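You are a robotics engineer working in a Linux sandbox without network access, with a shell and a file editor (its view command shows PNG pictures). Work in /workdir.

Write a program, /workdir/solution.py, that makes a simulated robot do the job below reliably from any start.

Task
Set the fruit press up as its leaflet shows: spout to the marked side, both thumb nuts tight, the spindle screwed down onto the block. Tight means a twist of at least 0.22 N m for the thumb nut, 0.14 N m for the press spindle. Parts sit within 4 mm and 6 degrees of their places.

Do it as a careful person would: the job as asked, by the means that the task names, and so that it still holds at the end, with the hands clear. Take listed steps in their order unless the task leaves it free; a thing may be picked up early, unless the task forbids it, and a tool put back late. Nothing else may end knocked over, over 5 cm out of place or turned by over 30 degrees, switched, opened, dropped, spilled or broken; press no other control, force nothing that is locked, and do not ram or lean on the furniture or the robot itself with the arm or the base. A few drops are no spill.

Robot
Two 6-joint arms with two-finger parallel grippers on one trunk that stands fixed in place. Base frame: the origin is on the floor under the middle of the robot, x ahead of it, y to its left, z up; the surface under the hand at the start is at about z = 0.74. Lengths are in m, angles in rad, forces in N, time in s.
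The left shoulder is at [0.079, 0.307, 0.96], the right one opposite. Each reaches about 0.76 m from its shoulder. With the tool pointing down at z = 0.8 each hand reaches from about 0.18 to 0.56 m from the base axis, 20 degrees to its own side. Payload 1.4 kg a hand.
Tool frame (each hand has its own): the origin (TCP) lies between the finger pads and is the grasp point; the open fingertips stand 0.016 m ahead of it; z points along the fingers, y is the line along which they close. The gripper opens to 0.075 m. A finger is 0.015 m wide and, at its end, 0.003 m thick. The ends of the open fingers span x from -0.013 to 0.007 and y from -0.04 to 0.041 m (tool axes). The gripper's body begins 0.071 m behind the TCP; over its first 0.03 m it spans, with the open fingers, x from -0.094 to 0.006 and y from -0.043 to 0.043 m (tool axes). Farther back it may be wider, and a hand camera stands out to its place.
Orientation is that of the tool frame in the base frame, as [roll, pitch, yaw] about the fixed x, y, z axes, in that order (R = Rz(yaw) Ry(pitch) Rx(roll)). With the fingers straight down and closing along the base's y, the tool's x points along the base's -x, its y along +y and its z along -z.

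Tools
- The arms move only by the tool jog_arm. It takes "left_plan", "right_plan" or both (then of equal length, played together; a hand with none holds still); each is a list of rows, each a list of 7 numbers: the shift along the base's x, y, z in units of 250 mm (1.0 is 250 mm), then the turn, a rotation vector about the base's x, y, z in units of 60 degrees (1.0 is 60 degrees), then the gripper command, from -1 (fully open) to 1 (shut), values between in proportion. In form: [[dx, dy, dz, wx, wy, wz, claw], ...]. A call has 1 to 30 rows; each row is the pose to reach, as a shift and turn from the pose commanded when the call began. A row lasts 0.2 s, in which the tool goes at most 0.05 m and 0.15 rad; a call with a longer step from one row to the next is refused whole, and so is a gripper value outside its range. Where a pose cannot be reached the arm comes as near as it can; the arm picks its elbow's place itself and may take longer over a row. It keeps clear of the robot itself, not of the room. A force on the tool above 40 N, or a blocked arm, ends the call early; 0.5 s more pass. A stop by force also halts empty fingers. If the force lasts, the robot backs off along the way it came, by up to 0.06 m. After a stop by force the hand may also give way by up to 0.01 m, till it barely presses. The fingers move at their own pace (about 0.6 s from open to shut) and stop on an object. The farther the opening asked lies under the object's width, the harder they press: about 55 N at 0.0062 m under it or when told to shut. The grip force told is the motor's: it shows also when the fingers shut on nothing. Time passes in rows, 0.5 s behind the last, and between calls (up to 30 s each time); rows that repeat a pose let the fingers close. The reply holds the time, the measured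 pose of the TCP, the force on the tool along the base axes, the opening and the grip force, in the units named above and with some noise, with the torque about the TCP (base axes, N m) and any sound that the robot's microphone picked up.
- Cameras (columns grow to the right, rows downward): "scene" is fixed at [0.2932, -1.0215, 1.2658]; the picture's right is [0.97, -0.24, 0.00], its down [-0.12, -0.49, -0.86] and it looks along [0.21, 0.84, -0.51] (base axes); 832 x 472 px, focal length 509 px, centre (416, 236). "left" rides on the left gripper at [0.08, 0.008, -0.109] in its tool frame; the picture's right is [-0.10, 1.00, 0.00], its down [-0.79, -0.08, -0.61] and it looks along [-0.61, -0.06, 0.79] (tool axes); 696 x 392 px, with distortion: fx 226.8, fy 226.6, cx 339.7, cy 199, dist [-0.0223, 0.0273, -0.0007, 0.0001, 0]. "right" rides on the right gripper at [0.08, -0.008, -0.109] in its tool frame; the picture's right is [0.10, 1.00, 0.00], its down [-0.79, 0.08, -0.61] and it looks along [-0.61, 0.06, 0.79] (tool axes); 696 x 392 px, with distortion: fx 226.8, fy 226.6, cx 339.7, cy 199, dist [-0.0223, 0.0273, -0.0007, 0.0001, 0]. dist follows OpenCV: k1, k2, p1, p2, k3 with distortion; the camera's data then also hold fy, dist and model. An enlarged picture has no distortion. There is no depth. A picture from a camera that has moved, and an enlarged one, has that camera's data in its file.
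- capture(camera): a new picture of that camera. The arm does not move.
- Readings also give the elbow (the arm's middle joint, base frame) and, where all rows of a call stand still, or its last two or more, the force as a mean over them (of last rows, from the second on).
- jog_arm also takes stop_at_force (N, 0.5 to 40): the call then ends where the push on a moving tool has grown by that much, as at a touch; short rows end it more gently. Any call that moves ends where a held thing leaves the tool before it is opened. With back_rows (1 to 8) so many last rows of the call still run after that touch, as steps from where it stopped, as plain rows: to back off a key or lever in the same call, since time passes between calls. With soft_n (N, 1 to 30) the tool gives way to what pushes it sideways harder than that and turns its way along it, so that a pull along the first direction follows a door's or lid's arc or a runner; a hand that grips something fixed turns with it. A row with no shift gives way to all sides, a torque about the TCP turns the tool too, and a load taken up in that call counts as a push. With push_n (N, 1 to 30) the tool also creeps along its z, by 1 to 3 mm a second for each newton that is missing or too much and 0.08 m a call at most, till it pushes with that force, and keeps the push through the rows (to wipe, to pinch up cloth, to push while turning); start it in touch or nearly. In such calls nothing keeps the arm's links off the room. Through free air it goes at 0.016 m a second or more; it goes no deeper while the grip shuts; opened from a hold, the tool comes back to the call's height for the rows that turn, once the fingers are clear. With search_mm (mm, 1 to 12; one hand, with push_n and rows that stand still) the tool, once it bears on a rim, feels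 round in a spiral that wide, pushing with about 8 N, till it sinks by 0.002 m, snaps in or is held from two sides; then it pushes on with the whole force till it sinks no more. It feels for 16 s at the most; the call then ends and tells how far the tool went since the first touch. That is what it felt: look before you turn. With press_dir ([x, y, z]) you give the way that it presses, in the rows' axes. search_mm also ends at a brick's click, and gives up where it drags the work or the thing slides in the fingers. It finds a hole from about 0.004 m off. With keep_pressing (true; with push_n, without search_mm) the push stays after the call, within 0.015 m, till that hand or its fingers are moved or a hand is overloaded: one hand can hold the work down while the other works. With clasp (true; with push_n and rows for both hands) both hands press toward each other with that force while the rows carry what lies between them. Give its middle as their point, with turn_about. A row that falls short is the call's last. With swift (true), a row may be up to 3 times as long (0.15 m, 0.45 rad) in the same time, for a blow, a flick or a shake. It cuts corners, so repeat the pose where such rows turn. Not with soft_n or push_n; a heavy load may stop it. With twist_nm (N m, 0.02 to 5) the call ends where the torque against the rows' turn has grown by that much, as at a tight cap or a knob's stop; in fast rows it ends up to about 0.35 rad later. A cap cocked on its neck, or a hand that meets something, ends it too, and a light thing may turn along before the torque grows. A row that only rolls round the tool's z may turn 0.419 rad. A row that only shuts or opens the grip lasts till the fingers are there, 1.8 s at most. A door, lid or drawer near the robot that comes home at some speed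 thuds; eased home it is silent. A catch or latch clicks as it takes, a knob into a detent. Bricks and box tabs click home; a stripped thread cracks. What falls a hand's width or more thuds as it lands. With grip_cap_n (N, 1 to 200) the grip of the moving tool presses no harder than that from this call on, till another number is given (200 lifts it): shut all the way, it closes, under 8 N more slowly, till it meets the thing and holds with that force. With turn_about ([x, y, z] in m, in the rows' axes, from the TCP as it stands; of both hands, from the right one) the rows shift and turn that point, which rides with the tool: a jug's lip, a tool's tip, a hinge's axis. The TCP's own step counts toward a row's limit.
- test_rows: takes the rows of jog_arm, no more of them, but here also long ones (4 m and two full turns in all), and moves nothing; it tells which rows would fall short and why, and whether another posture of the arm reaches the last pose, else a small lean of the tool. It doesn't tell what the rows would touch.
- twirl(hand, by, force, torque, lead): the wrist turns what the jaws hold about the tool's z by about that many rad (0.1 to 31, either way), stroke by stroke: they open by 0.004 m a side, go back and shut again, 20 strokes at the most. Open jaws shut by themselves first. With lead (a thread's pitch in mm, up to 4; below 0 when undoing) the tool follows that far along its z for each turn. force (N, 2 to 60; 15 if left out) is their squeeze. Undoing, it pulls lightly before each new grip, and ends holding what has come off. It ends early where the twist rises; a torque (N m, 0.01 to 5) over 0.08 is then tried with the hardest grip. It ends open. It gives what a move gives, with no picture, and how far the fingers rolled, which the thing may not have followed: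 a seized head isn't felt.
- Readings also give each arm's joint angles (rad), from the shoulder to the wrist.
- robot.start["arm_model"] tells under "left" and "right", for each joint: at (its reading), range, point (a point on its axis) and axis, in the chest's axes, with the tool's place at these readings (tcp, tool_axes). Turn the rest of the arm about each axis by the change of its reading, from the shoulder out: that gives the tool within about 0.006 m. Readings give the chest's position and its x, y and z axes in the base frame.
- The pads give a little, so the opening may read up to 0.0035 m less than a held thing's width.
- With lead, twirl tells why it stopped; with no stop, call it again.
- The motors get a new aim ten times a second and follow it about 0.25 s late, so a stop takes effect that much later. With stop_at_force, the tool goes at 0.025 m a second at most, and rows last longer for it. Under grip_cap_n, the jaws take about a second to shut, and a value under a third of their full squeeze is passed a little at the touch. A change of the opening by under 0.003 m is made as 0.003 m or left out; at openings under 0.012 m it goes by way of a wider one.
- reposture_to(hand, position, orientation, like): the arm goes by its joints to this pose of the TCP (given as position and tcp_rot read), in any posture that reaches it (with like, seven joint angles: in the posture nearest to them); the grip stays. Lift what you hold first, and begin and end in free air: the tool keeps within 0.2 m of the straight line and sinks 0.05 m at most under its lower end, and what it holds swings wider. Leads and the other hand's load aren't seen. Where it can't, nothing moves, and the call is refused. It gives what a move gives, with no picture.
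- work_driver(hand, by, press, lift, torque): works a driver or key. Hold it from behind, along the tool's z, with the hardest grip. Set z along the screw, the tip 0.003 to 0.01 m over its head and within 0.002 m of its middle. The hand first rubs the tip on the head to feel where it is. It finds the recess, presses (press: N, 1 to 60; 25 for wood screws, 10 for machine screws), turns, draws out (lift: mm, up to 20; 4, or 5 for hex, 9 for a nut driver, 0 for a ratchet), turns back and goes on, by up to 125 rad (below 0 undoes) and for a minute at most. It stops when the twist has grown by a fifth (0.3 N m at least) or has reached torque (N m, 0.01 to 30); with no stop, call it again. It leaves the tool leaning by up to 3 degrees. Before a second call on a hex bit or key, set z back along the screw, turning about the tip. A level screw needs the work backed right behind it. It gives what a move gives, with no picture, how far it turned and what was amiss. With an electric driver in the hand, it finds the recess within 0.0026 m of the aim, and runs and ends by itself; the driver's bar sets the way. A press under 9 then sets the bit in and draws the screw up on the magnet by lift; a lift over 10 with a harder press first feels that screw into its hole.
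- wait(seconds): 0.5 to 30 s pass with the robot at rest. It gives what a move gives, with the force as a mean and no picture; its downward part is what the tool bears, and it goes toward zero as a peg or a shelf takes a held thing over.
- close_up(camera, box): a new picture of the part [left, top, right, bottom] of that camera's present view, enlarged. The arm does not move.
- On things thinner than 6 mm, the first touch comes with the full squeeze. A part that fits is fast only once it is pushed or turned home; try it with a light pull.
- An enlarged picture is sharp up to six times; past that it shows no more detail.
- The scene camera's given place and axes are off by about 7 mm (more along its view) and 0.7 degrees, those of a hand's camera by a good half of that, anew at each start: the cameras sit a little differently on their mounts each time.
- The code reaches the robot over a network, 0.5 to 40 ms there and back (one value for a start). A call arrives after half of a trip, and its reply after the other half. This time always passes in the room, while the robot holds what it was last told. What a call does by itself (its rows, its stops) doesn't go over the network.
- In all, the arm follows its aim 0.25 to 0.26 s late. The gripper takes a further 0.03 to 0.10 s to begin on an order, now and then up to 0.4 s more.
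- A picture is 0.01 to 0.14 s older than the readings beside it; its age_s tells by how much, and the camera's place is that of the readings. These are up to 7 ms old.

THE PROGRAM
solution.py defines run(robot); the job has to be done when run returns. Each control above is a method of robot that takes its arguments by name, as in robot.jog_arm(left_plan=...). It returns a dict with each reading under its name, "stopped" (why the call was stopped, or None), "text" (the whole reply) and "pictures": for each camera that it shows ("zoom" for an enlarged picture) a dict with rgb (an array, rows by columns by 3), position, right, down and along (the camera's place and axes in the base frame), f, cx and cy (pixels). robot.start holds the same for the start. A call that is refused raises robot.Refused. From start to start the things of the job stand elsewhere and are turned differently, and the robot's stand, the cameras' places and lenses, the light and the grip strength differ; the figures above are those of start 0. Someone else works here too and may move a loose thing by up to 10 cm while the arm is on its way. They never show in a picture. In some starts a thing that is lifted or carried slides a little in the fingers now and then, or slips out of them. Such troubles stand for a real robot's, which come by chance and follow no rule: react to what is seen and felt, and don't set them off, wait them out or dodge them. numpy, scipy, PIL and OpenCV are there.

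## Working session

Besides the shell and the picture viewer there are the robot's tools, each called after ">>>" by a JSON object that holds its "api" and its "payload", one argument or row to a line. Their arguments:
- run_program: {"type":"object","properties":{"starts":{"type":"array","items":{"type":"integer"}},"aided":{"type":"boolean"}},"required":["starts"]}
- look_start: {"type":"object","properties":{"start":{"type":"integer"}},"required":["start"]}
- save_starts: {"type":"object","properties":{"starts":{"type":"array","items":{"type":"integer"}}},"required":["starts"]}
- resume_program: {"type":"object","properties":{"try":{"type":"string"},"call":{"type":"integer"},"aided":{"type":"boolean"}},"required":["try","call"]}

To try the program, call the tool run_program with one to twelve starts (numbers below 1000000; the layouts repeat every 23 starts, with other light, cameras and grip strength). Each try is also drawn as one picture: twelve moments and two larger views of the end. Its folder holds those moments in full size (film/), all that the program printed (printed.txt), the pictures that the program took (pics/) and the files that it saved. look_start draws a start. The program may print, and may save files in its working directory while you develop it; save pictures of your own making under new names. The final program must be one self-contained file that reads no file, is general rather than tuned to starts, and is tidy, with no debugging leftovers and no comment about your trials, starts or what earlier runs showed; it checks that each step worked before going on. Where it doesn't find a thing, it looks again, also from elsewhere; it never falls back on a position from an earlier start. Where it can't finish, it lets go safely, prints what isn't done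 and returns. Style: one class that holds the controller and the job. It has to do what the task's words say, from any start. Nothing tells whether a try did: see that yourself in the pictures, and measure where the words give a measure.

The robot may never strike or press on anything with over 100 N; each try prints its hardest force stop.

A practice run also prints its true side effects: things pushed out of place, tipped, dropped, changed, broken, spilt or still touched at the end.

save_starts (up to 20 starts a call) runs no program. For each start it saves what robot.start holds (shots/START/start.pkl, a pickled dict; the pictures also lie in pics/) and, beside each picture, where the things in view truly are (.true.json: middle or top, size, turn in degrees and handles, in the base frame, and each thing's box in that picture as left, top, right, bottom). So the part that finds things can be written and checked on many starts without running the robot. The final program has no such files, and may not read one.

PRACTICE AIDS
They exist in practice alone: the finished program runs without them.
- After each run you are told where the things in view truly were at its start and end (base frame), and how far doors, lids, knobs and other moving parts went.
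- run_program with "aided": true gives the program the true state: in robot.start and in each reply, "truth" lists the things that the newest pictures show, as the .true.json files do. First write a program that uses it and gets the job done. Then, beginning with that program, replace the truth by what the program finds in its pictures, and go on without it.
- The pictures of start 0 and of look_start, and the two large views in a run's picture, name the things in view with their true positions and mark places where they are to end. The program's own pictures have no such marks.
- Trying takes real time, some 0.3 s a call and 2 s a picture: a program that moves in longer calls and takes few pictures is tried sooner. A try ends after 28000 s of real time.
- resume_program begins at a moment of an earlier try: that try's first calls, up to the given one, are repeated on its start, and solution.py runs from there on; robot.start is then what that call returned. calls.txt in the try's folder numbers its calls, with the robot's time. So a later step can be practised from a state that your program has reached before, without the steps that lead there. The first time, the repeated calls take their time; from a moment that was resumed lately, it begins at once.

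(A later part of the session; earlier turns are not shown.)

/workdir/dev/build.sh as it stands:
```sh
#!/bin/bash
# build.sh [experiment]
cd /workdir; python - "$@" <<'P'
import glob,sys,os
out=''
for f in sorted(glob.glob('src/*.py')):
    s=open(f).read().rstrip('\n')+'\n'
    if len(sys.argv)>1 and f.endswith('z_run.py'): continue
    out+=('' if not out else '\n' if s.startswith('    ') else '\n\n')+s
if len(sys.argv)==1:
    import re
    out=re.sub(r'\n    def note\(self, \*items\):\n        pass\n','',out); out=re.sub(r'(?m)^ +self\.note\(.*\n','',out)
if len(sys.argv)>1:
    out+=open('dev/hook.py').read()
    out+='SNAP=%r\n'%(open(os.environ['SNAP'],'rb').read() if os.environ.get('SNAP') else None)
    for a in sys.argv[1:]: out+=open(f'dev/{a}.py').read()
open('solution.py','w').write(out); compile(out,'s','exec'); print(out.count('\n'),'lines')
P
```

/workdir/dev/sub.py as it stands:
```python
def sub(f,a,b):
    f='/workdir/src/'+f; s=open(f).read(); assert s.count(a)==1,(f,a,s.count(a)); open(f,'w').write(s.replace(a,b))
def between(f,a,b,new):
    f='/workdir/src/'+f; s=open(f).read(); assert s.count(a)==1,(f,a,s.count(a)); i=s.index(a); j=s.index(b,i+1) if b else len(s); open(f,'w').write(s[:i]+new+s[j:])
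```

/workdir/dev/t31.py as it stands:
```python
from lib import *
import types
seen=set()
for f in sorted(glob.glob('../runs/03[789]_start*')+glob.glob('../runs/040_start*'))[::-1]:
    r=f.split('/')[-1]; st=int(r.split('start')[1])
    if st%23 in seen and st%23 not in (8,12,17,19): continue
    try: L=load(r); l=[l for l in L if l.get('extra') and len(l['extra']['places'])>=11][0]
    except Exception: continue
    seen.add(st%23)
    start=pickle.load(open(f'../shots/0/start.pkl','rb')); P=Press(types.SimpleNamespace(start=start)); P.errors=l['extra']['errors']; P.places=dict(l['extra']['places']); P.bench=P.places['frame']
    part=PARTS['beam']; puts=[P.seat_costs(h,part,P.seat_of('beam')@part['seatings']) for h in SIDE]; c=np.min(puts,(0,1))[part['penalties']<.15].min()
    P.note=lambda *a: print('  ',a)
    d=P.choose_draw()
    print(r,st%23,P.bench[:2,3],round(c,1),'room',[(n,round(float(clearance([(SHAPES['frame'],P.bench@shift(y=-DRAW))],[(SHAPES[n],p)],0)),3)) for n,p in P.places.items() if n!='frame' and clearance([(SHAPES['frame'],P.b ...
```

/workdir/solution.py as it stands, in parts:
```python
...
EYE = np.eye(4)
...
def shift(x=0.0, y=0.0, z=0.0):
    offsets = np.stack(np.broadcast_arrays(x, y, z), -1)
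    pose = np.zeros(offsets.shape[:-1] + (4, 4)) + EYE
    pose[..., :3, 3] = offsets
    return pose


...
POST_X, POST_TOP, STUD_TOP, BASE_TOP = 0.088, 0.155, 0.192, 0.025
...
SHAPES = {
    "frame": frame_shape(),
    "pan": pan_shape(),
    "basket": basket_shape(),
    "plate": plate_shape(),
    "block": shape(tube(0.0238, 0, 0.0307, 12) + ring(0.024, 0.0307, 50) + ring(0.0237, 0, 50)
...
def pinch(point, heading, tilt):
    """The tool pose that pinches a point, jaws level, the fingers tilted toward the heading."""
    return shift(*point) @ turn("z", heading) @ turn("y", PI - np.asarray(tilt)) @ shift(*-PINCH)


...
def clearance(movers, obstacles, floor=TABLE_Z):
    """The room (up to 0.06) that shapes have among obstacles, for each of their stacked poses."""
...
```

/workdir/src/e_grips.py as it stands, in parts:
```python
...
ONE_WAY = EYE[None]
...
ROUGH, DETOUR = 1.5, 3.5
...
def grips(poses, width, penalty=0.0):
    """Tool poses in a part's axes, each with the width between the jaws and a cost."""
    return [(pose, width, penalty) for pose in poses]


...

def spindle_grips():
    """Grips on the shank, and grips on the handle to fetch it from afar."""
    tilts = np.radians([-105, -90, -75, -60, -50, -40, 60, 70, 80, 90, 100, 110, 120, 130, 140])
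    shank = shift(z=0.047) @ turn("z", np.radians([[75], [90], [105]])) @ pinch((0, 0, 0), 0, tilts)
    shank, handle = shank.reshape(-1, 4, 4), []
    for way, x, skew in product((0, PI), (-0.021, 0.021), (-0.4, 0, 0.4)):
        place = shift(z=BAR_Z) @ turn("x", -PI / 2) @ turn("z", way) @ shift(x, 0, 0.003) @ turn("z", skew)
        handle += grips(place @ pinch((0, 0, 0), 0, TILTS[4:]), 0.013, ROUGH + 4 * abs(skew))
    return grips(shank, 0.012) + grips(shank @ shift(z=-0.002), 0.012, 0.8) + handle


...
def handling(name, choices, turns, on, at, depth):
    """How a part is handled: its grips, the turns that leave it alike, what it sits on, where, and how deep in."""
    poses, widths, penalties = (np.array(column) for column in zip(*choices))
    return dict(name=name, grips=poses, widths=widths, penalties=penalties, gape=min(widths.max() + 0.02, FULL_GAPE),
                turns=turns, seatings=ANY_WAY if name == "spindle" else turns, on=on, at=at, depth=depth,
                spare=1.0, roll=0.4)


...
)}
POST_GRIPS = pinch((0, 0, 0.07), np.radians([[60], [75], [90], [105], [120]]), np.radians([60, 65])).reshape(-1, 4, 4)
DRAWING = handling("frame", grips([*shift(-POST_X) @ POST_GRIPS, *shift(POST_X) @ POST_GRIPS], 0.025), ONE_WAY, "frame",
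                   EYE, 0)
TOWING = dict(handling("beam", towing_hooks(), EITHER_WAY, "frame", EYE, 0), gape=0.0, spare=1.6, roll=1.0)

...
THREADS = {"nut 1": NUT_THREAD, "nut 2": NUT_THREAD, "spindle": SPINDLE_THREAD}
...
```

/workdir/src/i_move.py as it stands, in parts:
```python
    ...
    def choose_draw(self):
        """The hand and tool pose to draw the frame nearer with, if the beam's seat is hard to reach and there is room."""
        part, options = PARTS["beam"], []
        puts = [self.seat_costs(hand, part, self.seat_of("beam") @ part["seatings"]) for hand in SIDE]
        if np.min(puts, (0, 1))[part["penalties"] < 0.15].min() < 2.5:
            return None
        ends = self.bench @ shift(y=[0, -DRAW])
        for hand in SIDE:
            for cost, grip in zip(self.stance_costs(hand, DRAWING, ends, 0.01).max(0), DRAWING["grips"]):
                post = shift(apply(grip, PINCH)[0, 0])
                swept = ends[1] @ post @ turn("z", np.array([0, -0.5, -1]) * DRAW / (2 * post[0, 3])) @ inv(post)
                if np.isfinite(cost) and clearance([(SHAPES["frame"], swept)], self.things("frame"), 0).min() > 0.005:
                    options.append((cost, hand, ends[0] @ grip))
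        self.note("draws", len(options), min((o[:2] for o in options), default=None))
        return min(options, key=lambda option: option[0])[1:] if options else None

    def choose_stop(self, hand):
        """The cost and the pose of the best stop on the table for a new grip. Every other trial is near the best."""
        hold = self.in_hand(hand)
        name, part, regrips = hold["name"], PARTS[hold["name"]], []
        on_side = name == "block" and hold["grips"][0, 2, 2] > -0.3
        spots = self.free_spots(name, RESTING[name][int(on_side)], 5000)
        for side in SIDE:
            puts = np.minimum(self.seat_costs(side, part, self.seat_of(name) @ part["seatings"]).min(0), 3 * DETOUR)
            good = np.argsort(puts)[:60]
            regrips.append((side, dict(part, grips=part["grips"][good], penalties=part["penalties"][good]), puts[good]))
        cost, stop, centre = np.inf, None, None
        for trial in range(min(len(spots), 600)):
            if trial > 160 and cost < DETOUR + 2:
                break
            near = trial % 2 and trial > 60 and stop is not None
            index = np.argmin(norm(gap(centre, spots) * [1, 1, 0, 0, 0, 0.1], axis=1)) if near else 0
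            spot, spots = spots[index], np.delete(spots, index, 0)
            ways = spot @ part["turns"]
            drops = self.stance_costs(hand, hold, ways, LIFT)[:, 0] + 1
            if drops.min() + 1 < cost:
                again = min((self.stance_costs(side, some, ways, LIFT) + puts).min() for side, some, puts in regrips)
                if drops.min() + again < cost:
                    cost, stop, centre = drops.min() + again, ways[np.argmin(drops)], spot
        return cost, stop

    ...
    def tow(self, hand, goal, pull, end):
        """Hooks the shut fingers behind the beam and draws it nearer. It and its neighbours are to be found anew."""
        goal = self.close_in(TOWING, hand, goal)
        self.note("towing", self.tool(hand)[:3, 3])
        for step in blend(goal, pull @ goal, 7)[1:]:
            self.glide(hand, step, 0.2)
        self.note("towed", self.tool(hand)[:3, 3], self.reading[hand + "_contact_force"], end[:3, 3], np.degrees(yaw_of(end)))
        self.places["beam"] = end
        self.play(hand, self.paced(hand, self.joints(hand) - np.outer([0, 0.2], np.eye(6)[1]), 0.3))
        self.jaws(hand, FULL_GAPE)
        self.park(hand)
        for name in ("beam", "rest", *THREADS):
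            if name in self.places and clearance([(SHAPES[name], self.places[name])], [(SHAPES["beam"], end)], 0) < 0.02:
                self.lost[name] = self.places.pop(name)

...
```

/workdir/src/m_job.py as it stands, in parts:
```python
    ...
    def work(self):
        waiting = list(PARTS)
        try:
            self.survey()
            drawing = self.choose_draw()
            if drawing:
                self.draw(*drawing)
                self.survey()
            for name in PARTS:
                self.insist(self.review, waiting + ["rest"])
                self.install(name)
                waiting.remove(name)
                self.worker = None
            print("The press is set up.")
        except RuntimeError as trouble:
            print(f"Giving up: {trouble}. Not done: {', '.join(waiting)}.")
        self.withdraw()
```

```bash
cd /workdir; cat src/d_vision.py
```

```text
# Matching a shape's edges to a picture. Round by round, edges are sought within fewer pixels of the outline.

FROM_AFAR = (14, 9, 6, 4, 3, 2, 2)


def features(rgb):
    """Brightness and two colour differences, on a log scale so that the light matters little."""
    red, green, blue = cv2.split(np.log(cv2.GaussianBlur(rgb.astype(np.float32), (0, 0), 0.8) + 25))
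    return np.dstack([(red + green + blue) / 3, 1.5 * (red - green), 1.3 * ((red + green) / 2 - blue)])


def project(picture, points):
    local = apply(inv(picture["pose"]), points)
    return local[..., :2] / np.maximum(local[..., 2:], 1e-3) * picture["f"] + picture["centre"]


def sample(image, pixels):
    return cv2.remap(image, pixels.astype(np.float32), None, cv2.INTER_LINEAR, borderMode=cv2.BORDER_REPLICATE)


def in_view(picture, pixels):
    return ((pixels > 3) & (pixels < np.array(picture["rgb"].shape[1::-1]) - 4)).all(-1)


def blocked(bodies, eye, points, pad=0.001):
    result = np.zeros(len(points), bool)
    rays = unit(points - eye)
    for form, pose in bodies:
        middle = apply(pose, form["middle"])[0] - eye
        near = np.flatnonzero(middle @ middle - np.maximum(rays @ middle, 0) ** 2 < (form["radius"] + 0.005) ** 2)
        if len(near):
            local = inv(pose)
            result[near] |= hidden(form, apply(local, eye)[0], apply(local, points[near]), pad)
    return result


def outline(picture, form, pose, bodies):
    """The edge points of a shape that the picture shows: places, pixels and normals."""
    eye = picture["pose"][:3, 3]
    points, tangents = contours(form, apply(inv(pose), eye)[0])
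    points, tangents = apply(pose, points), tangents @ pose[:3, :3].T
    pixels = project(picture, points)
    seen = in_view(picture, pixels) & (abs((tangents * unit(points - eye)).sum(1)) < 0.985)
    seen[seen] = ~(blocked([(form, pose)], eye, points[seen], -0.0004) | blocked(bodies, eye, points[seen]))
    along = unit(project(picture, points[seen] + 1e-4 * tangents[seen]) - pixels[seen])
    return points[seen], pixels[seen], along[:, ::-1] * [-1, 1]


def crossings(picture, pixels, normals, reach):
    """Where edges cross each normal within reach (pixels), and how clear they are (0 to 1)."""
    track = pixels[:, None] + np.arange(-reach - 2, reach + 3)[:, None] * normals[:, None]
    sideways = (normals[:, ::-1] * [1.5, -1.5])[:, None]
    profile = sum(sample(picture["features"], track + k * sideways) for k in (-1, 0, 1))
    slope = norm(profile[:, 2:] - profile[:, :-2], axis=2) / 6
    before, here, after = slope[:, :-2], slope[:, 1:-1], slope[:, 2:]
    peak = (here > before) & (here >= after)
    places = np.arange(-reach, reach + 1) + peak * 0.5 * (before - after) / np.minimum(before - 2 * here + after, -1e-9)
    return places, peak * here ** 2 / (here ** 2 + 0.04 ** 2)


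def edge_tensor(picture, blur):
    """The direction and clearness of the edges at each pixel."""
    if blur not in picture["tensors"]:
        image = cv2.GaussianBlur(picture["features"], (0, 0), blur)
        across, down = (cv2.Sobel(image, -1, dx, 1 - dx) * max(1, blur) / 8 for dx in (1, 0))
        tensor = np.dstack([(across * across).sum(2), (across * down).sum(2), (down * down).sum(2)])
        total = tensor[..., :1] + tensor[..., 2:]
        picture["tensors"][blur] = tensor / np.sqrt((total + 1e-9) * (total + 0.04 ** 2))
    return picture["tensors"][blur]


def edge_fits(picture, blur, pixels, normals):
    """How well rows of pixels lie on edges with each row's normal (0 to 1)."""
    tensor = sample(edge_tensor(picture, blur), pixels)
    x, y = normals.T[..., None]
    return np.square(tensor[..., 0] * x * x + 2 * tensor[..., 1] * x * y + tensor[..., 2] * y * y)


def slide(picture, form, pose, bodies, reach):
    """Shifts a pose across the view, by up to reach (m), to where its outline fits best. Also tells how well."""
    points, pixels, normals = outline(picture, form, pose, bodies)
    if len(points) < 12:
        return pose, 0.0
    scale = picture["f"] / apply(inv(picture["pose"]), points)[:, 2].mean()
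    stride = max(1.0, reach * scale / 22)
    steps = np.arange(-22, 23) * stride
    steps = np.stack(np.meshgrid(steps, steps), -1).reshape(-1, 2)
    steps = steps[norm(steps, axis=1) <= reach * scale + 1]
    some = slice(None, None, len(points) // 250 + 1)
    fits = edge_fits(picture, 0.35 * round(2 * stride), pixels[some, None] + steps, normals[some]).mean(0)
    best = steps[np.argmax(fits * (1 - 0.1 * (norm(steps, axis=1) / (reach * scale + 1)) ** 2))]
    eye, middle = picture["pose"][:3, 3], points.mean(0)
    moved = middle + picture["pose"][:3, :2] @ best / scale
    return shift(*(eye + unit(moved - eye) * norm(middle - eye) - middle)) @ pose, fits.max()


def match(pictures, form, guess, doubt, bodies=(), reach=0.0, widths=FROM_AFAR[1:], start=None):
    """Fits a shape's pose to the edges in pictures, given a guess and its covariance.

    Gives the pose, its covariance and the share of its outline that lies on edges.
    """
    pose = guess if start is None else start
    pose = slide(pictures[0], form, pose, bodies, reach)[0] if reach else pose
    prior = inv(doubt)
    for width in widths:
        rows = []
        for picture in pictures:
            points, pixels, normals = outline(picture, form, pose, bodies)
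            if len(points):
                local = apply(inv(picture["pose"]), points)
                slope = np.c_[normals, -(normals * local[:, :2]).sum(1) / local[:, 2]] * picture["f"] / local[:, 2:]
                slope = slope @ picture["pose"][:3, :3].T
                rows.append((np.c_[slope, np.cross(points - pose[:3, 3], slope)],
                             *crossings(picture, pixels, normals, width + 2)))
        if sum(len(row[0]) for row in rows) < 20:
            return guess, doubt, 0.0
        jacobian, places, strengths = (np.vstack(column) for column in zip(*rows))
        step, pull = np.zeros(6), prior @ gap(pose, guess)
        for sigma in width / np.array([2, 2.5, 3]):
            misses = places - (jacobian @ step)[:, None]
            weights = strengths * np.exp(-0.5 * (misses / sigma) ** 2)
            weights /= (weights.sum(1, keepdims=True) + 0.15) * 9 * sigma ** 2
            information = jacobian.T @ (jacobian * weights.sum(1, keepdims=True)) + prior
            step = np.linalg.solve(information, jacobian.T @ (weights * places).sum(1) + pull)
        pose = nudge(pose, step)
    tolerance = np.maximum(1.0, 0.0003 * norm(jacobian[:, :3], axis=1, keepdims=True))
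    return pose, inv(information), (strengths * np.exp(-0.5 * (misses / tolerance) ** 2)).max(1).mean()


def seek(picture, form, guess, doubt, bodies, reach, tries=8, enough=0.66):
    """Matches a shape from its guessed pose and, unless that fits well, from poses around it."""
    best = match([picture], form, guess, doubt, bodies, reach)
    for offset in np.random.default_rng(0).multivariate_normal(np.zeros(6), doubt, tries):
        if best[2] < enough:
            fit = match([picture], form, guess, doubt, bodies, reach, FROM_AFAR, nudge(guess, offset))
            best = max(best, fit, key=lambda each: each[2])
    return best


def recognise(picture, form, guesses, doubt, bodies, reach, finalists=4):
    """Matches a shape from those of many guessed poses whose outlines fit best."""
    slid = [(*slide(picture, form, guess, bodies, reach), guess) for guess in guesses]
    slid = sorted(slid, key=lambda each: each[1])[-finalists:]
    fits = [match([picture], form, guess, doubt, bodies, 0, FROM_AFAR, pose) for pose, _, guess in slid]
    return max(fits, key=lambda fit: fit[2])


def by_spout(picture, pan, bodies):
    """The pan's pose turned to where its spout shows, near the expected turn if at all there. None if it's unclear."""
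    angles = np.radians(np.arange(-180, 180, 2))
    poses, evidence, near = pan @ turn("z", angles), np.zeros(len(angles)), abs(angles) < 0.15
    for index, pose in enumerate(poses):
        _, pixels, normals = outline(picture, SHAPES["spout"], pose, bodies)
        evidence[index] = (edge_fits(picture, 1.4, pixels[:, None], normals) - 0.3).sum() if len(pixels) else 0
    if evidence[near].max() > 5:
        evidence[~near] = 0
    return poses[np.argmax(evidence)] if evidence.max() > 11 else None


def by_face(picture, block):
    """The block's pose, turned over unless the dark bore shows at its foot. None if neither face is plain to see."""
    facing = unit(apply(inv(block), picture["pose"][:3, 3])[0] - SHAPES["block"]["middle"])[2]
    if abs(facing) < 0.3:
        return None
    circles = np.array([ring(radius, 0.031 * (facing > 0), 24, block)[0][1] for radius in (0.006, 0.019)])
    middle, rim = np.median(sample(picture["features"], project(picture, circles))[..., 0], axis=1)
    return block if (middle < rim - 0.3) == (facing < 0) else block @ RESTING["block"][2]


def make_out(picture, name, guess, doubt, bodies, reach, tries, enough=0.66):
    """Seeks a part. The pan fits fairly well at any turn, so its spout is sought apart."""
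    fit = seek(picture, SHAPES[name], guess, doubt, bodies, reach, tries, enough)
    turned = by_spout(picture, fit[0], bodies) if name == "pan" and fit[2] > 0.4 else None
    if turned is not None and abs(gap(fit[0], turned)[5]) > 0.04:
        return match([picture], SHAPES[name], turned, doubt, bodies, 0, FROM_AFAR[3:])
    return fit


def convincing(name, score):
    """Whether a match shows that the part is there. A shiny thread, as the spindle's, makes faint edges."""
    return score > (0.44 if name == "spindle" else 0.5)


def patches(colours, seen, tone, size):
    """The cells of a map that are the middles of patches of this tone and size; the clearest first."""
    tolerance = np.array([0.2, 0.05, 0.05]) + 0.2 * np.abs(tone)
    likeness = np.exp(-0.5 * np.square((colours - tone) / tolerance).sum(2)) * seen
    contrast = cv2.GaussianBlur(likeness, (0, 0), size) - cv2.GaussianBlur(likeness, (0, 0), 2 * size)
    peaks = (contrast > 0.02) & seen & (contrast == cv2.dilate(contrast, np.ones((int(size) * 2 + 1,) * 2)))
    return sorted(zip(*np.nonzero(peaks)), key=lambda cell: -contrast[cell])


def lettering(picture, frame):
    """How much brighter the middle of the frame's near face is than its ends."""
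    x, z = np.meshgrid(np.linspace(-0.07, 0.07, 141), np.linspace(0.009, 0.018, 10))
    face = sample(picture["features"], project(picture, apply(frame, np.stack([x, 0 * x - 0.079, z], -1))))[..., 0]
    return (face[:, 42:99].mean(1) - np.median(np.c_[face[:, :35], face[:, -35:]], axis=1)).max()


# What things look like: their tone against the table's wood, the point in the middle of that patch,
# its size, and the turn after which they look the same. Big things come first, as they hide the small ones.

RED, BLACK = (-0.6, 1.08, 0.37), (-1.0, -0.13, -0.27)
LOOKS = {
    "frame": (RED, (0, 0, 0.02), 0.05, PI),
    "leaflet": ((0.25, -0.13, -0.28), (0, 0.02, 0.04), 0.08, PI),
    "basket": ((-0.38, 0.18, 0.33), (0, 0, 0.045), 0.035, 0),
    "pan": ((-0.17, -0.19, -0.32), (0, 0, 0.01), 0.035, 2 * PI),
    "beam": (RED, (0, 0, 0.015), 0.05, PI),
    "plate": ((0.05, 0.08, 0.26), (0, 0, 0.012), 0.025, 0),
    "block": ((-0.25, 0.24, 0.4), (0, 0, 0.016), 0.018, 0),
    "rest": ((0.1, 0.04, 0.22), (0, 0, 0.028), 0.035, PI),
    "nut 1": (BLACK, (0, 0, 0.014), 0.011, PI / 4),
    "nut 2": (BLACK, (0, 0, 0.014), 0.011, PI / 4),
    "spindle": (BLACK, (0, 0, BAR_Z), 0.014, 2 * PI),
}
CELL, TALLEST = 0.005, 0.085
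LIKELY, SURE = 0.53, 0.63
TABLE_MAP = np.stack(np.meshgrid(np.arange(-0.7, 0.7, CELL), np.arange(-0.36, 0.45, CELL), 0.0), -1)[:, :, 0]
# The left arm's base, shoulder and elbow angles from which its camera overlooks the table.
LOOKOUTS = [(0, -0.5, 1.7), (-0.35, 0, 1.35), (0, 0.3, 1.0), (0.5, 0, 1.6), (-0.35, 0, 1.6),
            (-0.7, -0.5, 1.7), (0.9, -0.5, 1.7)]


def standing(name, point, rest):
    """The poses, one for each turn, in which a thing rests with the middle of its patch at a point."""
    _, anchor, _, period = LOOKS[name]
    period = period if abs(rest[2, 2]) > 0.5 else 2 * PI
    count = int(period * SHAPES[name]["radius"] / 0.008) + 1
    yaws = np.arctan2(point[1], point[0]) - PI / 2 + period * (np.arange(count) / count - 0.5)
    return shift(*point) @ turn("z", yaws) @ shift(*-apply(rest, anchor)[0]) @ rest


def shown(picture, form, pose, bodies):
    """The share of a shape's outline that lies in the picture and isn't hidden by other bodies."""
    whole = dict(picture, centre=np.array(picture["rgb"].shape[1::-1]) / 2, f=1.0)
    return len(outline(picture, form, pose, bodies)[0]) / max(len(outline(whole, form, pose, [])[0]), 1)
```

```bash
cd /workdir/dev; python - <<'P'
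from sub import *
sub('i_move.py','''"""The hand and tool pose to draw the frame nearer with, if the beam's seat is hard to reach and there is room."""''','''"""The hand and tool pose to draw the frame nearer with, if the beam's seat is far and there is room."""''')
sub('i_move.py','''        for name in ("beam", "rest", *THREADS):
            if name in self.places and clearance([(SHAPES[name], self.places[name])], [(SHAPES["beam"], end)], 0) < 0.02:
''','''        towed = [(SHAPES["beam"], end)]
        for name in ("beam", "rest", *THREADS):
            if name in self.places and clearance([(SHAPES[name], self.places[name])], towed, 0) < 0.02:
''')
sub('i_move.py','''for a new grip. Every other trial is near the best."""''','''for a new grip. Half the search is near the best."""''')
sub('i_move.py','''        for trial in range(min(len(spots), 600)):
            if trial > 160 and cost < DETOUR + 2:
                break
            near = trial % 2 and trial > 60 and stop is not None
''','''        for count in range(min(len(spots), 600)):
            if count > 160 and cost < DETOUR + 2:
                break
            near = count % 2 and count > 60 and stop is not None
''')
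sub('m_job.py','except RuntimeError as trouble:','except (RuntimeError, ValueError) as trouble:')
sub('e_grips.py','''POST_GRIPS = pinch((0, 0, 0.07), np.radians([[60], [75], [90], [105], [120]]), np.radians([60, 65])).reshape(-1, 4, 4)
DRAWING = handling("frame", grips([*shift(-POST_X) @ POST_GRIPS, *shift(POST_X) @ POST_GRIPS], 0.025), ONE_WAY, "frame",
                   EYE, 0)
''','''DRAWING = handling("frame", post_grips(), ONE_WAY, "frame", EYE, 0)
''')
sub('e_grips.py','''def spindle_grips():''','''def post_grips():
    """Grips on the frame's posts from the near side, so low that a pull doesn't tip it."""
    return [grip for x, heading in product((-POST_X, POST_X), np.radians(range(60, 121, 15)))
            for grip in grips(pinch((x, 0, 0.07), heading, np.radians([60, 65])), 0.025)]


def spindle_grips():''')
P
OMP_NUM_THREADS=1 python t31.py | grep -v None | head -4; cd ..; cp -r src /tmp/src_bak15; dev/build.sh; awk 'length>120{print FNR": "length}' solution.py; tail -62 solution.py
```

```text
   ('draws', 31, (np.float64(0.45094569630921055), 'right'))
040_start157 19 [0.5459 0.0475] inf room [] ('right', array([0.088, 0.   , 0.07 ]), array([ 0.65,  0.71,  1.88, -0.44,  0.54,  0.38]))
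   ('draws', 36, (np.float64(0.4242549457980292), 'right'))
040_start155 17 [ 0.5475 -0.0509] 5.1 room [] ('right', array([-0.088, -0.   ,  0.07 ]), array([ 0.61,  0.82,  1.72, -0.42,  0.05,  0.09]))
1982 lines
            self.jaws(hand, thread["gape"])
            sink = thread["pitch"] * angle / (2 * PI)
            point[2] -= sink
            self.places[name] = self.places[name] @ shift(z=-sink) @ turn("z", -angle)
            if tight:
                left = self.grip_point(hand, name)[2] - thread["grip"] - self.seat_of(name)[2, 3] + thread["travel"]
                self.glide(hand, self.tool(hand) @ shift(z=-RUN_UP), 0.3)
                if left > 0.004:
                    raise InterruptedError(f"the {name} binds before it is down")
                return
        raise InterruptedError(f"the {name} doesn't get tight")

    # The job.

    def insist(self, step, *arguments):
        """Runs a step, and again if something cuts it short."""
        for _ in range(3):
            try:
                return step(*arguments)
            except InterruptedError as mishap:
                print(f"Trying again: {mishap}")
        raise RuntimeError("the arms can't move freely")

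    def withdraw(self):
        """Puts down what is held, and takes both hands clear of the press."""
        for hand in SIDE:
            for step in (self.set_aside, self.let_go, self.park):
                try:
                    if self.held[hand] or step == self.park:
                        step(hand)
                except InterruptedError as mishap:
                    print(f"While withdrawing: {mishap}")

    def survey(self):
        """Finds the frame and then all other things, from scratch."""
        self.places, self.lost, self.sights, self.letterings = {}, {}, [], []
        self.fence = (0.25, STUD_TOP)
        self.insist(self.find_frame)
        self.insist(self.find, *list(LOOKS)[1:])
        self.fence = (0.5 if "leaflet" in self.places else 0.22, -1)

    def work(self):
        waiting = list(PARTS)
        try:
            self.survey()
            drawing = self.choose_draw()
            if drawing:
                self.draw(*drawing)
                self.survey()
            for name in PARTS:
                self.insist(self.review, waiting + ["rest"])
                self.install(name)
                waiting.remove(name)
                self.worker = None
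            print("The press is set up.")
        except (RuntimeError, ValueError) as trouble:
            print(f"Giving up: {trouble}. Not done: {', '.join(waiting)}.")
        self.withdraw()


def run(robot):
    Press(robot).work()
```

>>> {"api": "run_program", "payload": {
  "starts": [20,21,22,1012,1013,1014,1016,1017,1018,1019,1021,1024],
  "aided": false
}}

```text
start 20: the program ran to its end; ended at 1684 s after 1154 calls; force stops 0; side effects: none; picture: runs/044_start20/film.png
truly, at the start (base frame, m): juice pan middle [0.533, 0.136, 0.751], turned 171.0 degrees; slatted press basket middle [0.376, -0.244, 0.782], turned 158.0 degrees; pressing plate middle [0.345, 0.303, 0.754], turned 57.0 degrees; packing block middle [0.684, 0.369, 0.756], turned -25.0 degrees; cross beam middle [0.704, -0.408, 0.751], turned -20.0 degrees; thumb nut middle [0.5, -0.399, 0.793], turned -83.0 degrees; thumb nut middle [0.506, -0.449, 0.793], turned -83.0 degrees; press spindle middle [0.349, -0.472, 0.748], turned -50.0 degrees; press frame middle [0.545, -0.1, 0.833], turned -90.0 degrees; spindle rest middle [0.507, -0.454, 0.761], turned -83.0 degrees
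truly, at the end (base frame, m): juice pan middle [0.529, -0.099, 0.777], turned -90.0 degrees; slatted press basket middle [0.545, -0.1, 0.812], turned -98.0 degrees; pressing plate middle [0.546, -0.1, 0.846], turned -9.0 degrees; packing block middle [0.546, -0.1, 0.86], turned -64.0 degrees; cross beam middle [0.546, -0.1, 0.907], turned 90.0 degrees; thumb nut middle [0.545, -0.012, 0.929], turned 98.0 degrees; thumb nut middle [0.545, -0.188, 0.929], turned 32.0 degrees; press spindle middle [0.546, -0.1, 0.925], turned 70.0 degrees; spindle rest middle [0.507, -0.454, 0.761], turned -83.0 degrees; clay seedling pot middle [0.1, 0.755, 0.964], turned 0.0 degrees
Trying again: stopped in row 6 (right hand): the held thing left the tool; the commanded pose is now the measured one
The press is set up.

start 21: the program ran to its end; ended at 1633 s after 1147 calls; force stops 0; side effects: none; picture: runs/044_start21/film.png
truly, at the start (base frame, m): juice pan middle [0.515, 0.243, 0.751], turned -94.0 degrees; slatted press basket middle [0.45, -0.235, 0.782], turned -104.0 degrees; pressing plate middle [0.512, 0.417, 0.754], turned -30.0 degrees; packing block middle [0.704, 0.216, 0.756], turned 149.0 degrees; cross beam middle [0.652, -0.258, 0.751], turned -90.0 degrees; thumb nut middle [0.392, -0.35, 0.793], turned -83.0 degrees; thumb nut middle [0.398, -0.4, 0.793], turned -83.0 degrees; press spindle middle [0.436, -0.485, 0.748], turned 114.0 degrees; press frame middle [0.545, 0.0, 0.833], turned -90.0 degrees; spindle rest middle [0.399, -0.405, 0.761], turned -83.0 degrees
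truly, at the end (base frame, m): juice pan middle [0.529, 0.001, 0.777], turned -90.0 degrees; slatted press basket middle [0.547, 0.001, 0.812], turned -35.0 degrees; pressing plate middle [0.546, 0.0, 0.846], turned -41.0 degrees; packing block middle [0.546, 0.0, 0.86], turned 147.0 degrees; cross beam middle [0.546, 0.0, 0.907], turned -90.0 degrees; thumb nut middle [0.545, 0.088, 0.929], turned 115.0 degrees; thumb nut middle [0.545, -0.088, 0.929], turned 9.0 degrees; press spindle middle [0.546, 0.0, 0.925], turned 93.0 degrees; spindle rest middle [0.399, -0.405, 0.761], turned -83.0 degrees
The press is set up.

start 22: the program ran to its end; ended at 1470 s after 1041 calls; force stops 0; side effects: none; picture: runs/044_start22/film.png
truly, at the start (base frame, m): juice pan middle [0.439, 0.224, 0.751], turned 156.0 degrees; slatted press basket middle [0.453, -0.254, 0.782], turned -153.0 degrees; pressing plate middle [0.438, 0.415, 0.754], turned 19.0 degrees; packing block middle [0.657, 0.187, 0.756], turned -16.0 degrees; cross beam middle [0.622, -0.353, 0.751], turned -60.0 degrees; thumb nut middle [0.304, -0.252, 0.793], turned -78.0 degrees; thumb nut middle [0.315, -0.301, 0.793], turned -78.0 degrees; press spindle middle [0.488, -0.604, 0.748], turned 127.0 degrees; spindle rest middle [0.316, -0.306, 0.761], turned -78.0 degrees; press frame middle [0.495, -0.05, 0.833], turned -90.0 degrees
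truly, at the end (base frame, m): juice pan middle [0.48, -0.051, 0.777], turned -90.0 degrees; slatted press basket middle [0.496, -0.05, 0.812], turned -158.0 degrees; pressing plate middle [0.494, -0.05, 0.846], turned 14.0 degrees; packing block middle [0.495, -0.049, 0.86], turned -27.0 degrees; cross beam middle [0.496, -0.051, 0.907], turned 90.0 degrees; thumb nut middle [0.495, -0.138, 0.929], turned -48.0 degrees; thumb nut middle [0.495, 0.038, 0.929], turned 108.0 degrees; press spindle middle [0.496, -0.051, 0.925], turned 105.0 degrees; spindle rest middle [0.316, -0.306, 0.761], turned -78.0 degrees
The press is set up.

start 1012: the program ran to its end; ended at 1626 s after 1140 calls; force stops 0; side effects: none; picture: runs/044_start1012/film.png
truly, at the start (base frame, m): juice pan middle [0.585, 0.087, 0.751], turned 95.0 degrees; slatted press basket middle [0.268, -0.245, 0.782], turned 64.0 degrees; pressing plate middle [0.386, 0.117, 0.754], turned 71.0 degrees; packing block middle [0.557, 0.216, 0.756], turned -173.0 degrees; cross beam middle [0.598, -0.392, 0.751], turned 86.0 degrees; thumb nut middle [0.458, -0.339, 0.793], turned -67.0 degrees; thumb nut middle [0.478, -0.385, 0.793], turned -67.0 degrees; press spindle middle [0.401, -0.564, 0.748], turned 15.0 degrees; spindle rest middle [0.48, -0.39, 0.761], turned -67.0 degrees
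truly, at the end (base frame, m): juice pan middle [0.479, -0.151, 0.777], turned -89.0 degrees; slatted press basket middle [0.496, -0.151, 0.812], turned -100.0 degrees; pressing plate middle [0.495, -0.149, 0.846], turned 39.0 degrees; packing block middle [0.496, -0.15, 0.86], turned 141.0 degrees; cross beam middle [0.495, -0.151, 0.907], turned -90.0 degrees; thumb nut middle [0.495, -0.062, 0.929], turned 98.0 degrees; thumb nut middle [0.495, -0.238, 0.929], turned 31.0 degrees; press spindle middle [0.495, -0.151, 0.925], turned 76.0 degrees; spindle rest middle [0.48, -0.39, 0.761], turned -67.0 degrees; press frame middle [0.495, -0.15, 0.833], turned -90.0 degrees
Trying again: the spindle slid toward the fingertips
The press is set up.

start 1013: the program ran to its end; ended at 1564 s after 1087 calls; force stops 0; side effects: none; picture: runs/044_start1013/film.png
truly, at the start (base frame, m): juice pan middle [0.594, 0.182, 0.751], turned -115.0 degrees; slatted press basket middle [0.315, -0.275, 0.782], turned -157.0 degrees; pressing plate middle [0.391, 0.279, 0.754], turned -104.0 degrees; packing block middle [0.257, 0.062, 0.756], turned 93.0 degrees; cross beam middle [0.659, -0.235, 0.751], turned -84.0 degrees; thumb nut middle [0.331, -0.389, 0.793], turned -74.0 degrees; thumb nut middle [0.345, -0.437, 0.793], turned -74.0 degrees; press spindle middle [0.467, -0.442, 0.748], turned 36.0 degrees; spindle rest middle [0.346, -0.442, 0.761], turned -74.0 degrees; press frame middle [0.495, -0.1, 0.833], turned -90.0 degrees
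truly, at the end (base frame, m): juice pan middle [0.479, -0.1, 0.777], turned -90.0 degrees; slatted press basket middle [0.495, -0.1, 0.812], turned -32.0 degrees; pressing plate middle [0.494, -0.1, 0.846], turned 169.0 degrees; packing block middle [0.493, -0.1, 0.86], turned 22.0 degrees; cross beam middle [0.496, -0.101, 0.907], turned -90.0 degrees; thumb nut middle [0.495, -0.012, 0.929], turned 129.0 degrees; thumb nut middle [0.495, -0.188, 0.929], turned 129.0 degrees; press spindle middle [0.496, -0.101, 0.925], turned 87.0 degrees; spindle rest middle [0.346, -0.442, 0.761], turned -74.0 degrees; press frame middle [0.495, -0.1, 0.833], turned -90.0 degrees
The press is set up.

start 1014: the program ran to its end; ended at 1507 s after 1050 calls; force stops 0; side effects: none; picture: runs/044_start1014/film.png
truly, at the start (base frame, m): juice pan middle [0.582, 0.252, 0.751], turned 44.0 degrees; slatted press basket middle [0.541, -0.216, 0.782], turned 11.0 degrees; pressing plate middle [0.505, 0.474, 0.754], turned -31.0 degrees; packing block middle [0.344, 0.115, 0.756], turned 156.0 degrees; cross beam middle [0.309, -0.531, 0.751], turned -163.0 degrees; thumb nut middle [0.362, -0.27, 0.793], turned -83.0 degrees; thumb nut middle [0.368, -0.319, 0.793], turned -83.0 degrees; press spindle middle [0.493, -0.414, 0.748], turned 34.0 degrees; spindle rest middle [0.369, -0.324, 0.761], turned -83.0 degrees; press frame middle [0.495, 0.0, 0.833], turned -90.0 degrees
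truly, at the end (base frame, m): juice pan middle [0.479, 0.0, 0.777], turned -90.0 degrees; slatted press basket middle [0.494, 0.0, 0.812], turned -1.0 degrees; pressing plate middle [0.494, -0.001, 0.846], turned -63.0 degrees; packing block middle [0.494, -0.001, 0.86], turned 104.0 degrees; cross beam middle [0.495, 0.001, 0.907], turned -90.0 degrees; thumb nut middle [0.495, -0.088, 0.929], turned 25.0 degrees; thumb nut middle [0.495, 0.088, 0.929], turned 12.0 degrees; press spindle middle [0.495, 0.001, 0.925], turned 98.0 degrees; spindle rest middle [0.369, -0.324, 0.761], turned -83.0 degrees
The press is set up.

start 1016: the program ran to its end; ended at 1510 s after 1022 calls; force stops 0; side effects: none; picture: runs/044_start1016/film.png
truly, at the start (base frame, m): juice pan middle [0.544, 0.128, 0.751], turned -102.0 degrees; slatted press basket middle [0.403, -0.308, 0.782], turned -73.0 degrees; pressing plate middle [0.465, 0.358, 0.754], turned 38.0 degrees; packing block middle [0.389, 0.068, 0.756], turned 151.0 degrees; cross beam middle [0.621, -0.428, 0.751], turned 65.0 degrees; thumb nut middle [0.488, -0.434, 0.793], turned -87.0 degrees; thumb nut middle [0.49, -0.484, 0.793], turned -87.0 degrees; press spindle middle [0.344, -0.46, 0.748], turned 156.0 degrees; spindle rest middle [0.49, -0.489, 0.761], turned -87.0 degrees; clay seedling pot middle [0.05, 0.755, 0.964], turned 0.0 degrees
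truly, at the end (base frame, m): juice pan middle [0.479, -0.1, 0.777], turned -90.0 degrees; slatted press basket middle [0.495, -0.099, 0.812], turned 21.0 degrees; pressing plate middle [0.495, -0.099, 0.846], turned 38.0 degrees; packing block middle [0.495, -0.1, 0.86], turned 89.0 degrees; cross beam middle [0.495, -0.1, 0.907], turned -90.0 degrees; thumb nut middle [0.495, -0.188, 0.929], turned 22.0 degrees; thumb nut middle [0.495, -0.012, 0.929], turned 108.0 degrees; press spindle middle [0.495, -0.1, 0.925], turned 86.0 degrees; spindle rest middle [0.49, -0.489, 0.761], turned -87.0 degrees; press frame middle [0.495, -0.1, 0.833], turned -90.0 degrees
The press is set up.

start 1017: the program ran to its end; ended at 1714 s after 1163 calls; force stops 0; side effects: none; picture: runs/044_start1017/film.png
truly, at the start (base frame, m): juice pan middle [0.222, 0.685, 0.751], turned 42.0 degrees; slatted press basket middle [0.743, 0.173, 0.782], turned -141.0 degrees; pressing plate middle [0.053, 0.5, 0.754], turned 89.0 degrees; packing block middle [0.152, 0.592, 0.756], turned 120.0 degrees; cross beam middle [0.603, 0.385, 0.751], turned 147.0 degrees; thumb nut middle [0.486, 0.077, 0.793], turned -70.0 degrees; thumb nut middle [0.503, 0.03, 0.793], turned -70.0 degrees; press spindle middle [0.533, 0.195, 0.748], turned -118.0 degrees; spindle rest middle [0.504, 0.025, 0.761], turned -70.0 degrees; press frame middle [0.385, 0.385, 0.833], turned -45.0 degrees
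truly, at the end (base frame, m): juice pan middle [0.374, 0.375, 0.777], turned -45.0 degrees; slatted press basket middle [0.386, 0.387, 0.812], turned -77.0 degrees; pressing plate middle [0.386, 0.385, 0.846], turned -75.0 degrees; packing block middle [0.386, 0.385, 0.86], turned -170.0 degrees; cross beam middle [0.386, 0.384, 0.907], turned 135.0 degrees; thumb nut middle [0.323, 0.448, 0.929], turned 99.0 degrees; thumb nut middle [0.448, 0.323, 0.929], turned 63.0 degrees; press spindle middle [0.386, 0.384, 0.925], turned 146.0 degrees; press frame middle [0.385, 0.385, 0.833], turned -45.0 degrees
Trying again: the beam is not where it was
Trying again: the spindle is not where it was
The press is set up.

start 1018: the program ran to its end; ended at 1588 s after 1075 calls; force stops 0; side effects: none; picture: runs/044_start1018/film.png
truly, at the start (base frame, m): juice pan middle [0.504, 0.068, 0.751], turned -95.0 degrees; slatted press basket middle [0.252, -0.273, 0.782], turned -149.0 degrees; pressing plate middle [0.318, 0.24, 0.754], turned 2.0 degrees; packing block middle [0.475, 0.192, 0.756], turned 83.0 degrees; cross beam middle [0.53, -0.468, 0.751], turned 92.0 degrees; thumb nut middle [0.461, -0.357, 0.793], turned -89.0 degrees; thumb nut middle [0.462, -0.407, 0.793], turned -89.0 degrees; press spindle middle [0.758, -0.42, 0.748], turned -47.0 degrees; spindle rest middle [0.462, -0.412, 0.761], turned -89.0 degrees; press frame middle [0.495, -0.15, 0.833], turned -90.0 degrees
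truly, at the end (base frame, m): juice pan middle [0.48, -0.15, 0.777], turned -90.0 degrees; slatted press basket middle [0.495, -0.15, 0.812], turned 53.0 degrees; pressing plate middle [0.497, -0.15, 0.846], turned -66.0 degrees; packing block middle [0.496, -0.149, 0.86], turned 14.0 degrees; cross beam middle [0.496, -0.151, 0.907], turned -90.0 degrees; thumb nut middle [0.495, -0.062, 0.929], turned -5.0 degrees; thumb nut middle [0.495, -0.238, 0.929], turned 16.0 degrees; press spindle middle [0.496, -0.151, 0.925], turned 64.0 degrees; spindle rest middle [0.462, -0.412, 0.761], turned -89.0 degrees; clay seedling pot middle [0.05, 0.705, 0.964], turned 0.0 degrees; press frame middle [0.495, -0.15, 0.833], turned -90.0 degrees
Trying again: the block is not where it was
The press is set up.

start 1019: the program ran to its end; ended at 1518 s after 1069 calls; force stops 0; side effects: none; picture: runs/044_start1019/film.png
truly, at the start (base frame, m): juice pan middle [0.347, 0.274, 0.751], turned -144.0 degrees; slatted press basket middle [0.636, -0.26, 0.782], turned -4.0 degrees; pressing plate middle [0.654, 0.144, 0.754], turned 164.0 degrees; packing block middle [0.548, 0.255, 0.756], turned -6.0 degrees; cross beam middle [0.314, -0.312, 0.751], turned 67.0 degrees; thumb nut middle [0.436, -0.406, 0.793], turned -99.0 degrees; thumb nut middle [0.428, -0.455, 0.793], turned -99.0 degrees; press spindle middle [0.495, -0.304, 0.748], turned -4.0 degrees; press frame middle [0.495, -0.05, 0.833], turned -90.0 degrees; spindle rest middle [0.427, -0.46, 0.761], turned -99.0 degrees
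truly, at the end (base frame, m): juice pan middle [0.48, -0.05, 0.777], turned -90.0 degrees; slatted press basket middle [0.496, -0.05, 0.812], turned 13.0 degrees; pressing plate middle [0.494, -0.051, 0.846], turned 143.0 degrees; packing block middle [0.494, -0.051, 0.86], turned 7.0 degrees; cross beam middle [0.495, -0.05, 0.907], turned 90.0 degrees; thumb nut middle [0.495, -0.138, 0.929], turned 82.0 degrees; thumb nut middle [0.495, 0.038, 0.929], turned 1.0 degrees; press spindle middle [0.495, -0.05, 0.925], turned 96.0 degrees; spindle rest middle [0.427, -0.46, 0.761], turned -99.0 degrees
The press is set up.

start 1021: the program ran to its end; ended at 1519 s after 1065 calls; force stops 0; side effects: none; picture: runs/044_start1021/film.png
truly, at the start (base frame, m): juice pan middle [0.295, 0.127, 0.751], turned -79.0 degrees; slatted press basket middle [0.25, -0.23, 0.782], turned -106.0 degrees; pressing plate middle [0.53, 0.309, 0.754], turned 117.0 degrees; packing block middle [0.447, 0.06, 0.756], turned 72.0 degrees; cross beam middle [0.564, -0.457, 0.751], turned -55.0 degrees; thumb nut middle [0.374, -0.361, 0.793], turned -60.0 degrees; thumb nut middle [0.399, -0.404, 0.793], turned -60.0 degrees; press spindle middle [0.543, -0.681, 0.748], turned 115.0 degrees; spindle rest middle [0.402, -0.409, 0.761], turned -60.0 degrees; press frame middle [0.495, -0.15, 0.833], turned -90.0 degrees
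truly, at the end (base frame, m): juice pan middle [0.478, -0.15, 0.777], turned -90.0 degrees; slatted press basket middle [0.495, -0.149, 0.812], turned 92.0 degrees; pressing plate middle [0.494, -0.148, 0.846], turned 111.0 degrees; packing block middle [0.495, -0.147, 0.86], turned 54.0 degrees; cross beam middle [0.495, -0.149, 0.907], turned 90.0 degrees; thumb nut middle [0.495, -0.062, 0.929], turned 143.0 degrees; thumb nut middle [0.495, -0.238, 0.929], turned 99.0 degrees; press spindle middle [0.495, -0.149, 0.925], turned 79.0 degrees; spindle rest middle [0.402, -0.409, 0.761], turned -60.0 degrees; press frame middle [0.495, -0.15, 0.833], turned -90.0 degrees
The press is set up.

start 1024: the program ran to its end; ended at 1562 s after 1062 calls; force stops 0; side effects: none; picture: runs/044_start1024/film.png
truly, at the start (base frame, m): juice pan middle [0.493, -0.011, 0.751], turned 94.0 degrees; slatted press basket middle [0.319, -0.383, 0.782], turned -12.0 degrees; pressing plate middle [0.334, 0.12, 0.754], turned 88.0 degrees; packing block middle [0.311, -0.024, 0.756], turned 129.0 degrees; cross beam middle [0.632, -0.149, 0.751], turned 97.0 degrees; thumb nut middle [0.483, -0.47, 0.793], turned -107.0 degrees; thumb nut middle [0.468, -0.518, 0.793], turned -107.0 degrees; press spindle middle [0.555, -0.73, 0.748], turned -166.0 degrees; spindle rest middle [0.467, -0.523, 0.761], turned -107.0 degrees; press frame middle [0.495, -0.25, 0.833], turned -90.0 degrees
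truly, at the end (base frame, m): juice pan middle [0.479, -0.251, 0.777], turned -90.0 degrees; slatted press basket middle [0.495, -0.25, 0.812], turned 135.0 degrees; pressing plate middle [0.495, -0.251, 0.846], turned 31.0 degrees; packing block middle [0.496, -0.25, 0.86], turned 18.0 degrees; cross beam middle [0.494, -0.251, 0.907], turned -90.0 degrees; thumb nut middle [0.495, -0.338, 0.929], turned -17.0 degrees; thumb nut middle [0.495, -0.162, 0.929], turned 80.0 degrees; press spindle middle [0.494, -0.251, 0.925], turned 52.0 degrees; clay seedling pot middle [0.05, 0.605, 0.964], turned 0.0 degrees; press frame middle [0.495, -0.25, 0.833], turned -90.0 degrees; spindle rest middle [0.467, -0.523, 0.761], turned -107.0 degrees; clay seedling pot middle [-0.1, 0.605, 0.964], turned 0.0 degrees
The press is set up.
```

```bash
cd /workdir; ls runs/044_start20 | head; head -5 runs/044_start20/calls.txt | cut -c1-250; tail -8 runs/044_start20/calls.txt | cut -c1-250; grep -n -i "left the tool\|thud" runs/044_start*/calls.txt | cut -c1-220 | head; cmp solution.py runs/044_start20/solution.py && echo same; python - <<'P'
import cv2,glob,numpy as np
ims=[]
for s in (20,21,22,1012,1013,1014,1016,1017,1018,1019,1021,1024):
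    f=sorted(glob.glob(f'/workdir/runs/044_start{s}/film/*.png'))[-1]; im=cv2.resize(cv2.imread(f),(520,295)); cv2.putText(im,str(s),(8,285),0,.8,(0,255,255),2); ims.append(im)
cv2.imwrite('/tmp/ends.png',np.vstack([np.hstack(ims[i:i+3]) for i in range(0,12,3)]))
P
```

```text
calls.txt
film
film.png
pics
printed.txt
solution.py
1 2.8 s jog_arm
2 5.0 s jog_arm
3 6.8 s jog_arm
4 6.9 s close_up
5 7.0 s close_up
1147 1673.2 s jog_arm
1148 1674.4 s jog_arm
1149 1675.5 s jog_arm
1150 1676.7 s jog_arm
1151 1678.0 s jog_arm
1152 1678.1 s close_up
1153 1680.3 s jog_arm
1154 1683.9 s jog_arm
same
```

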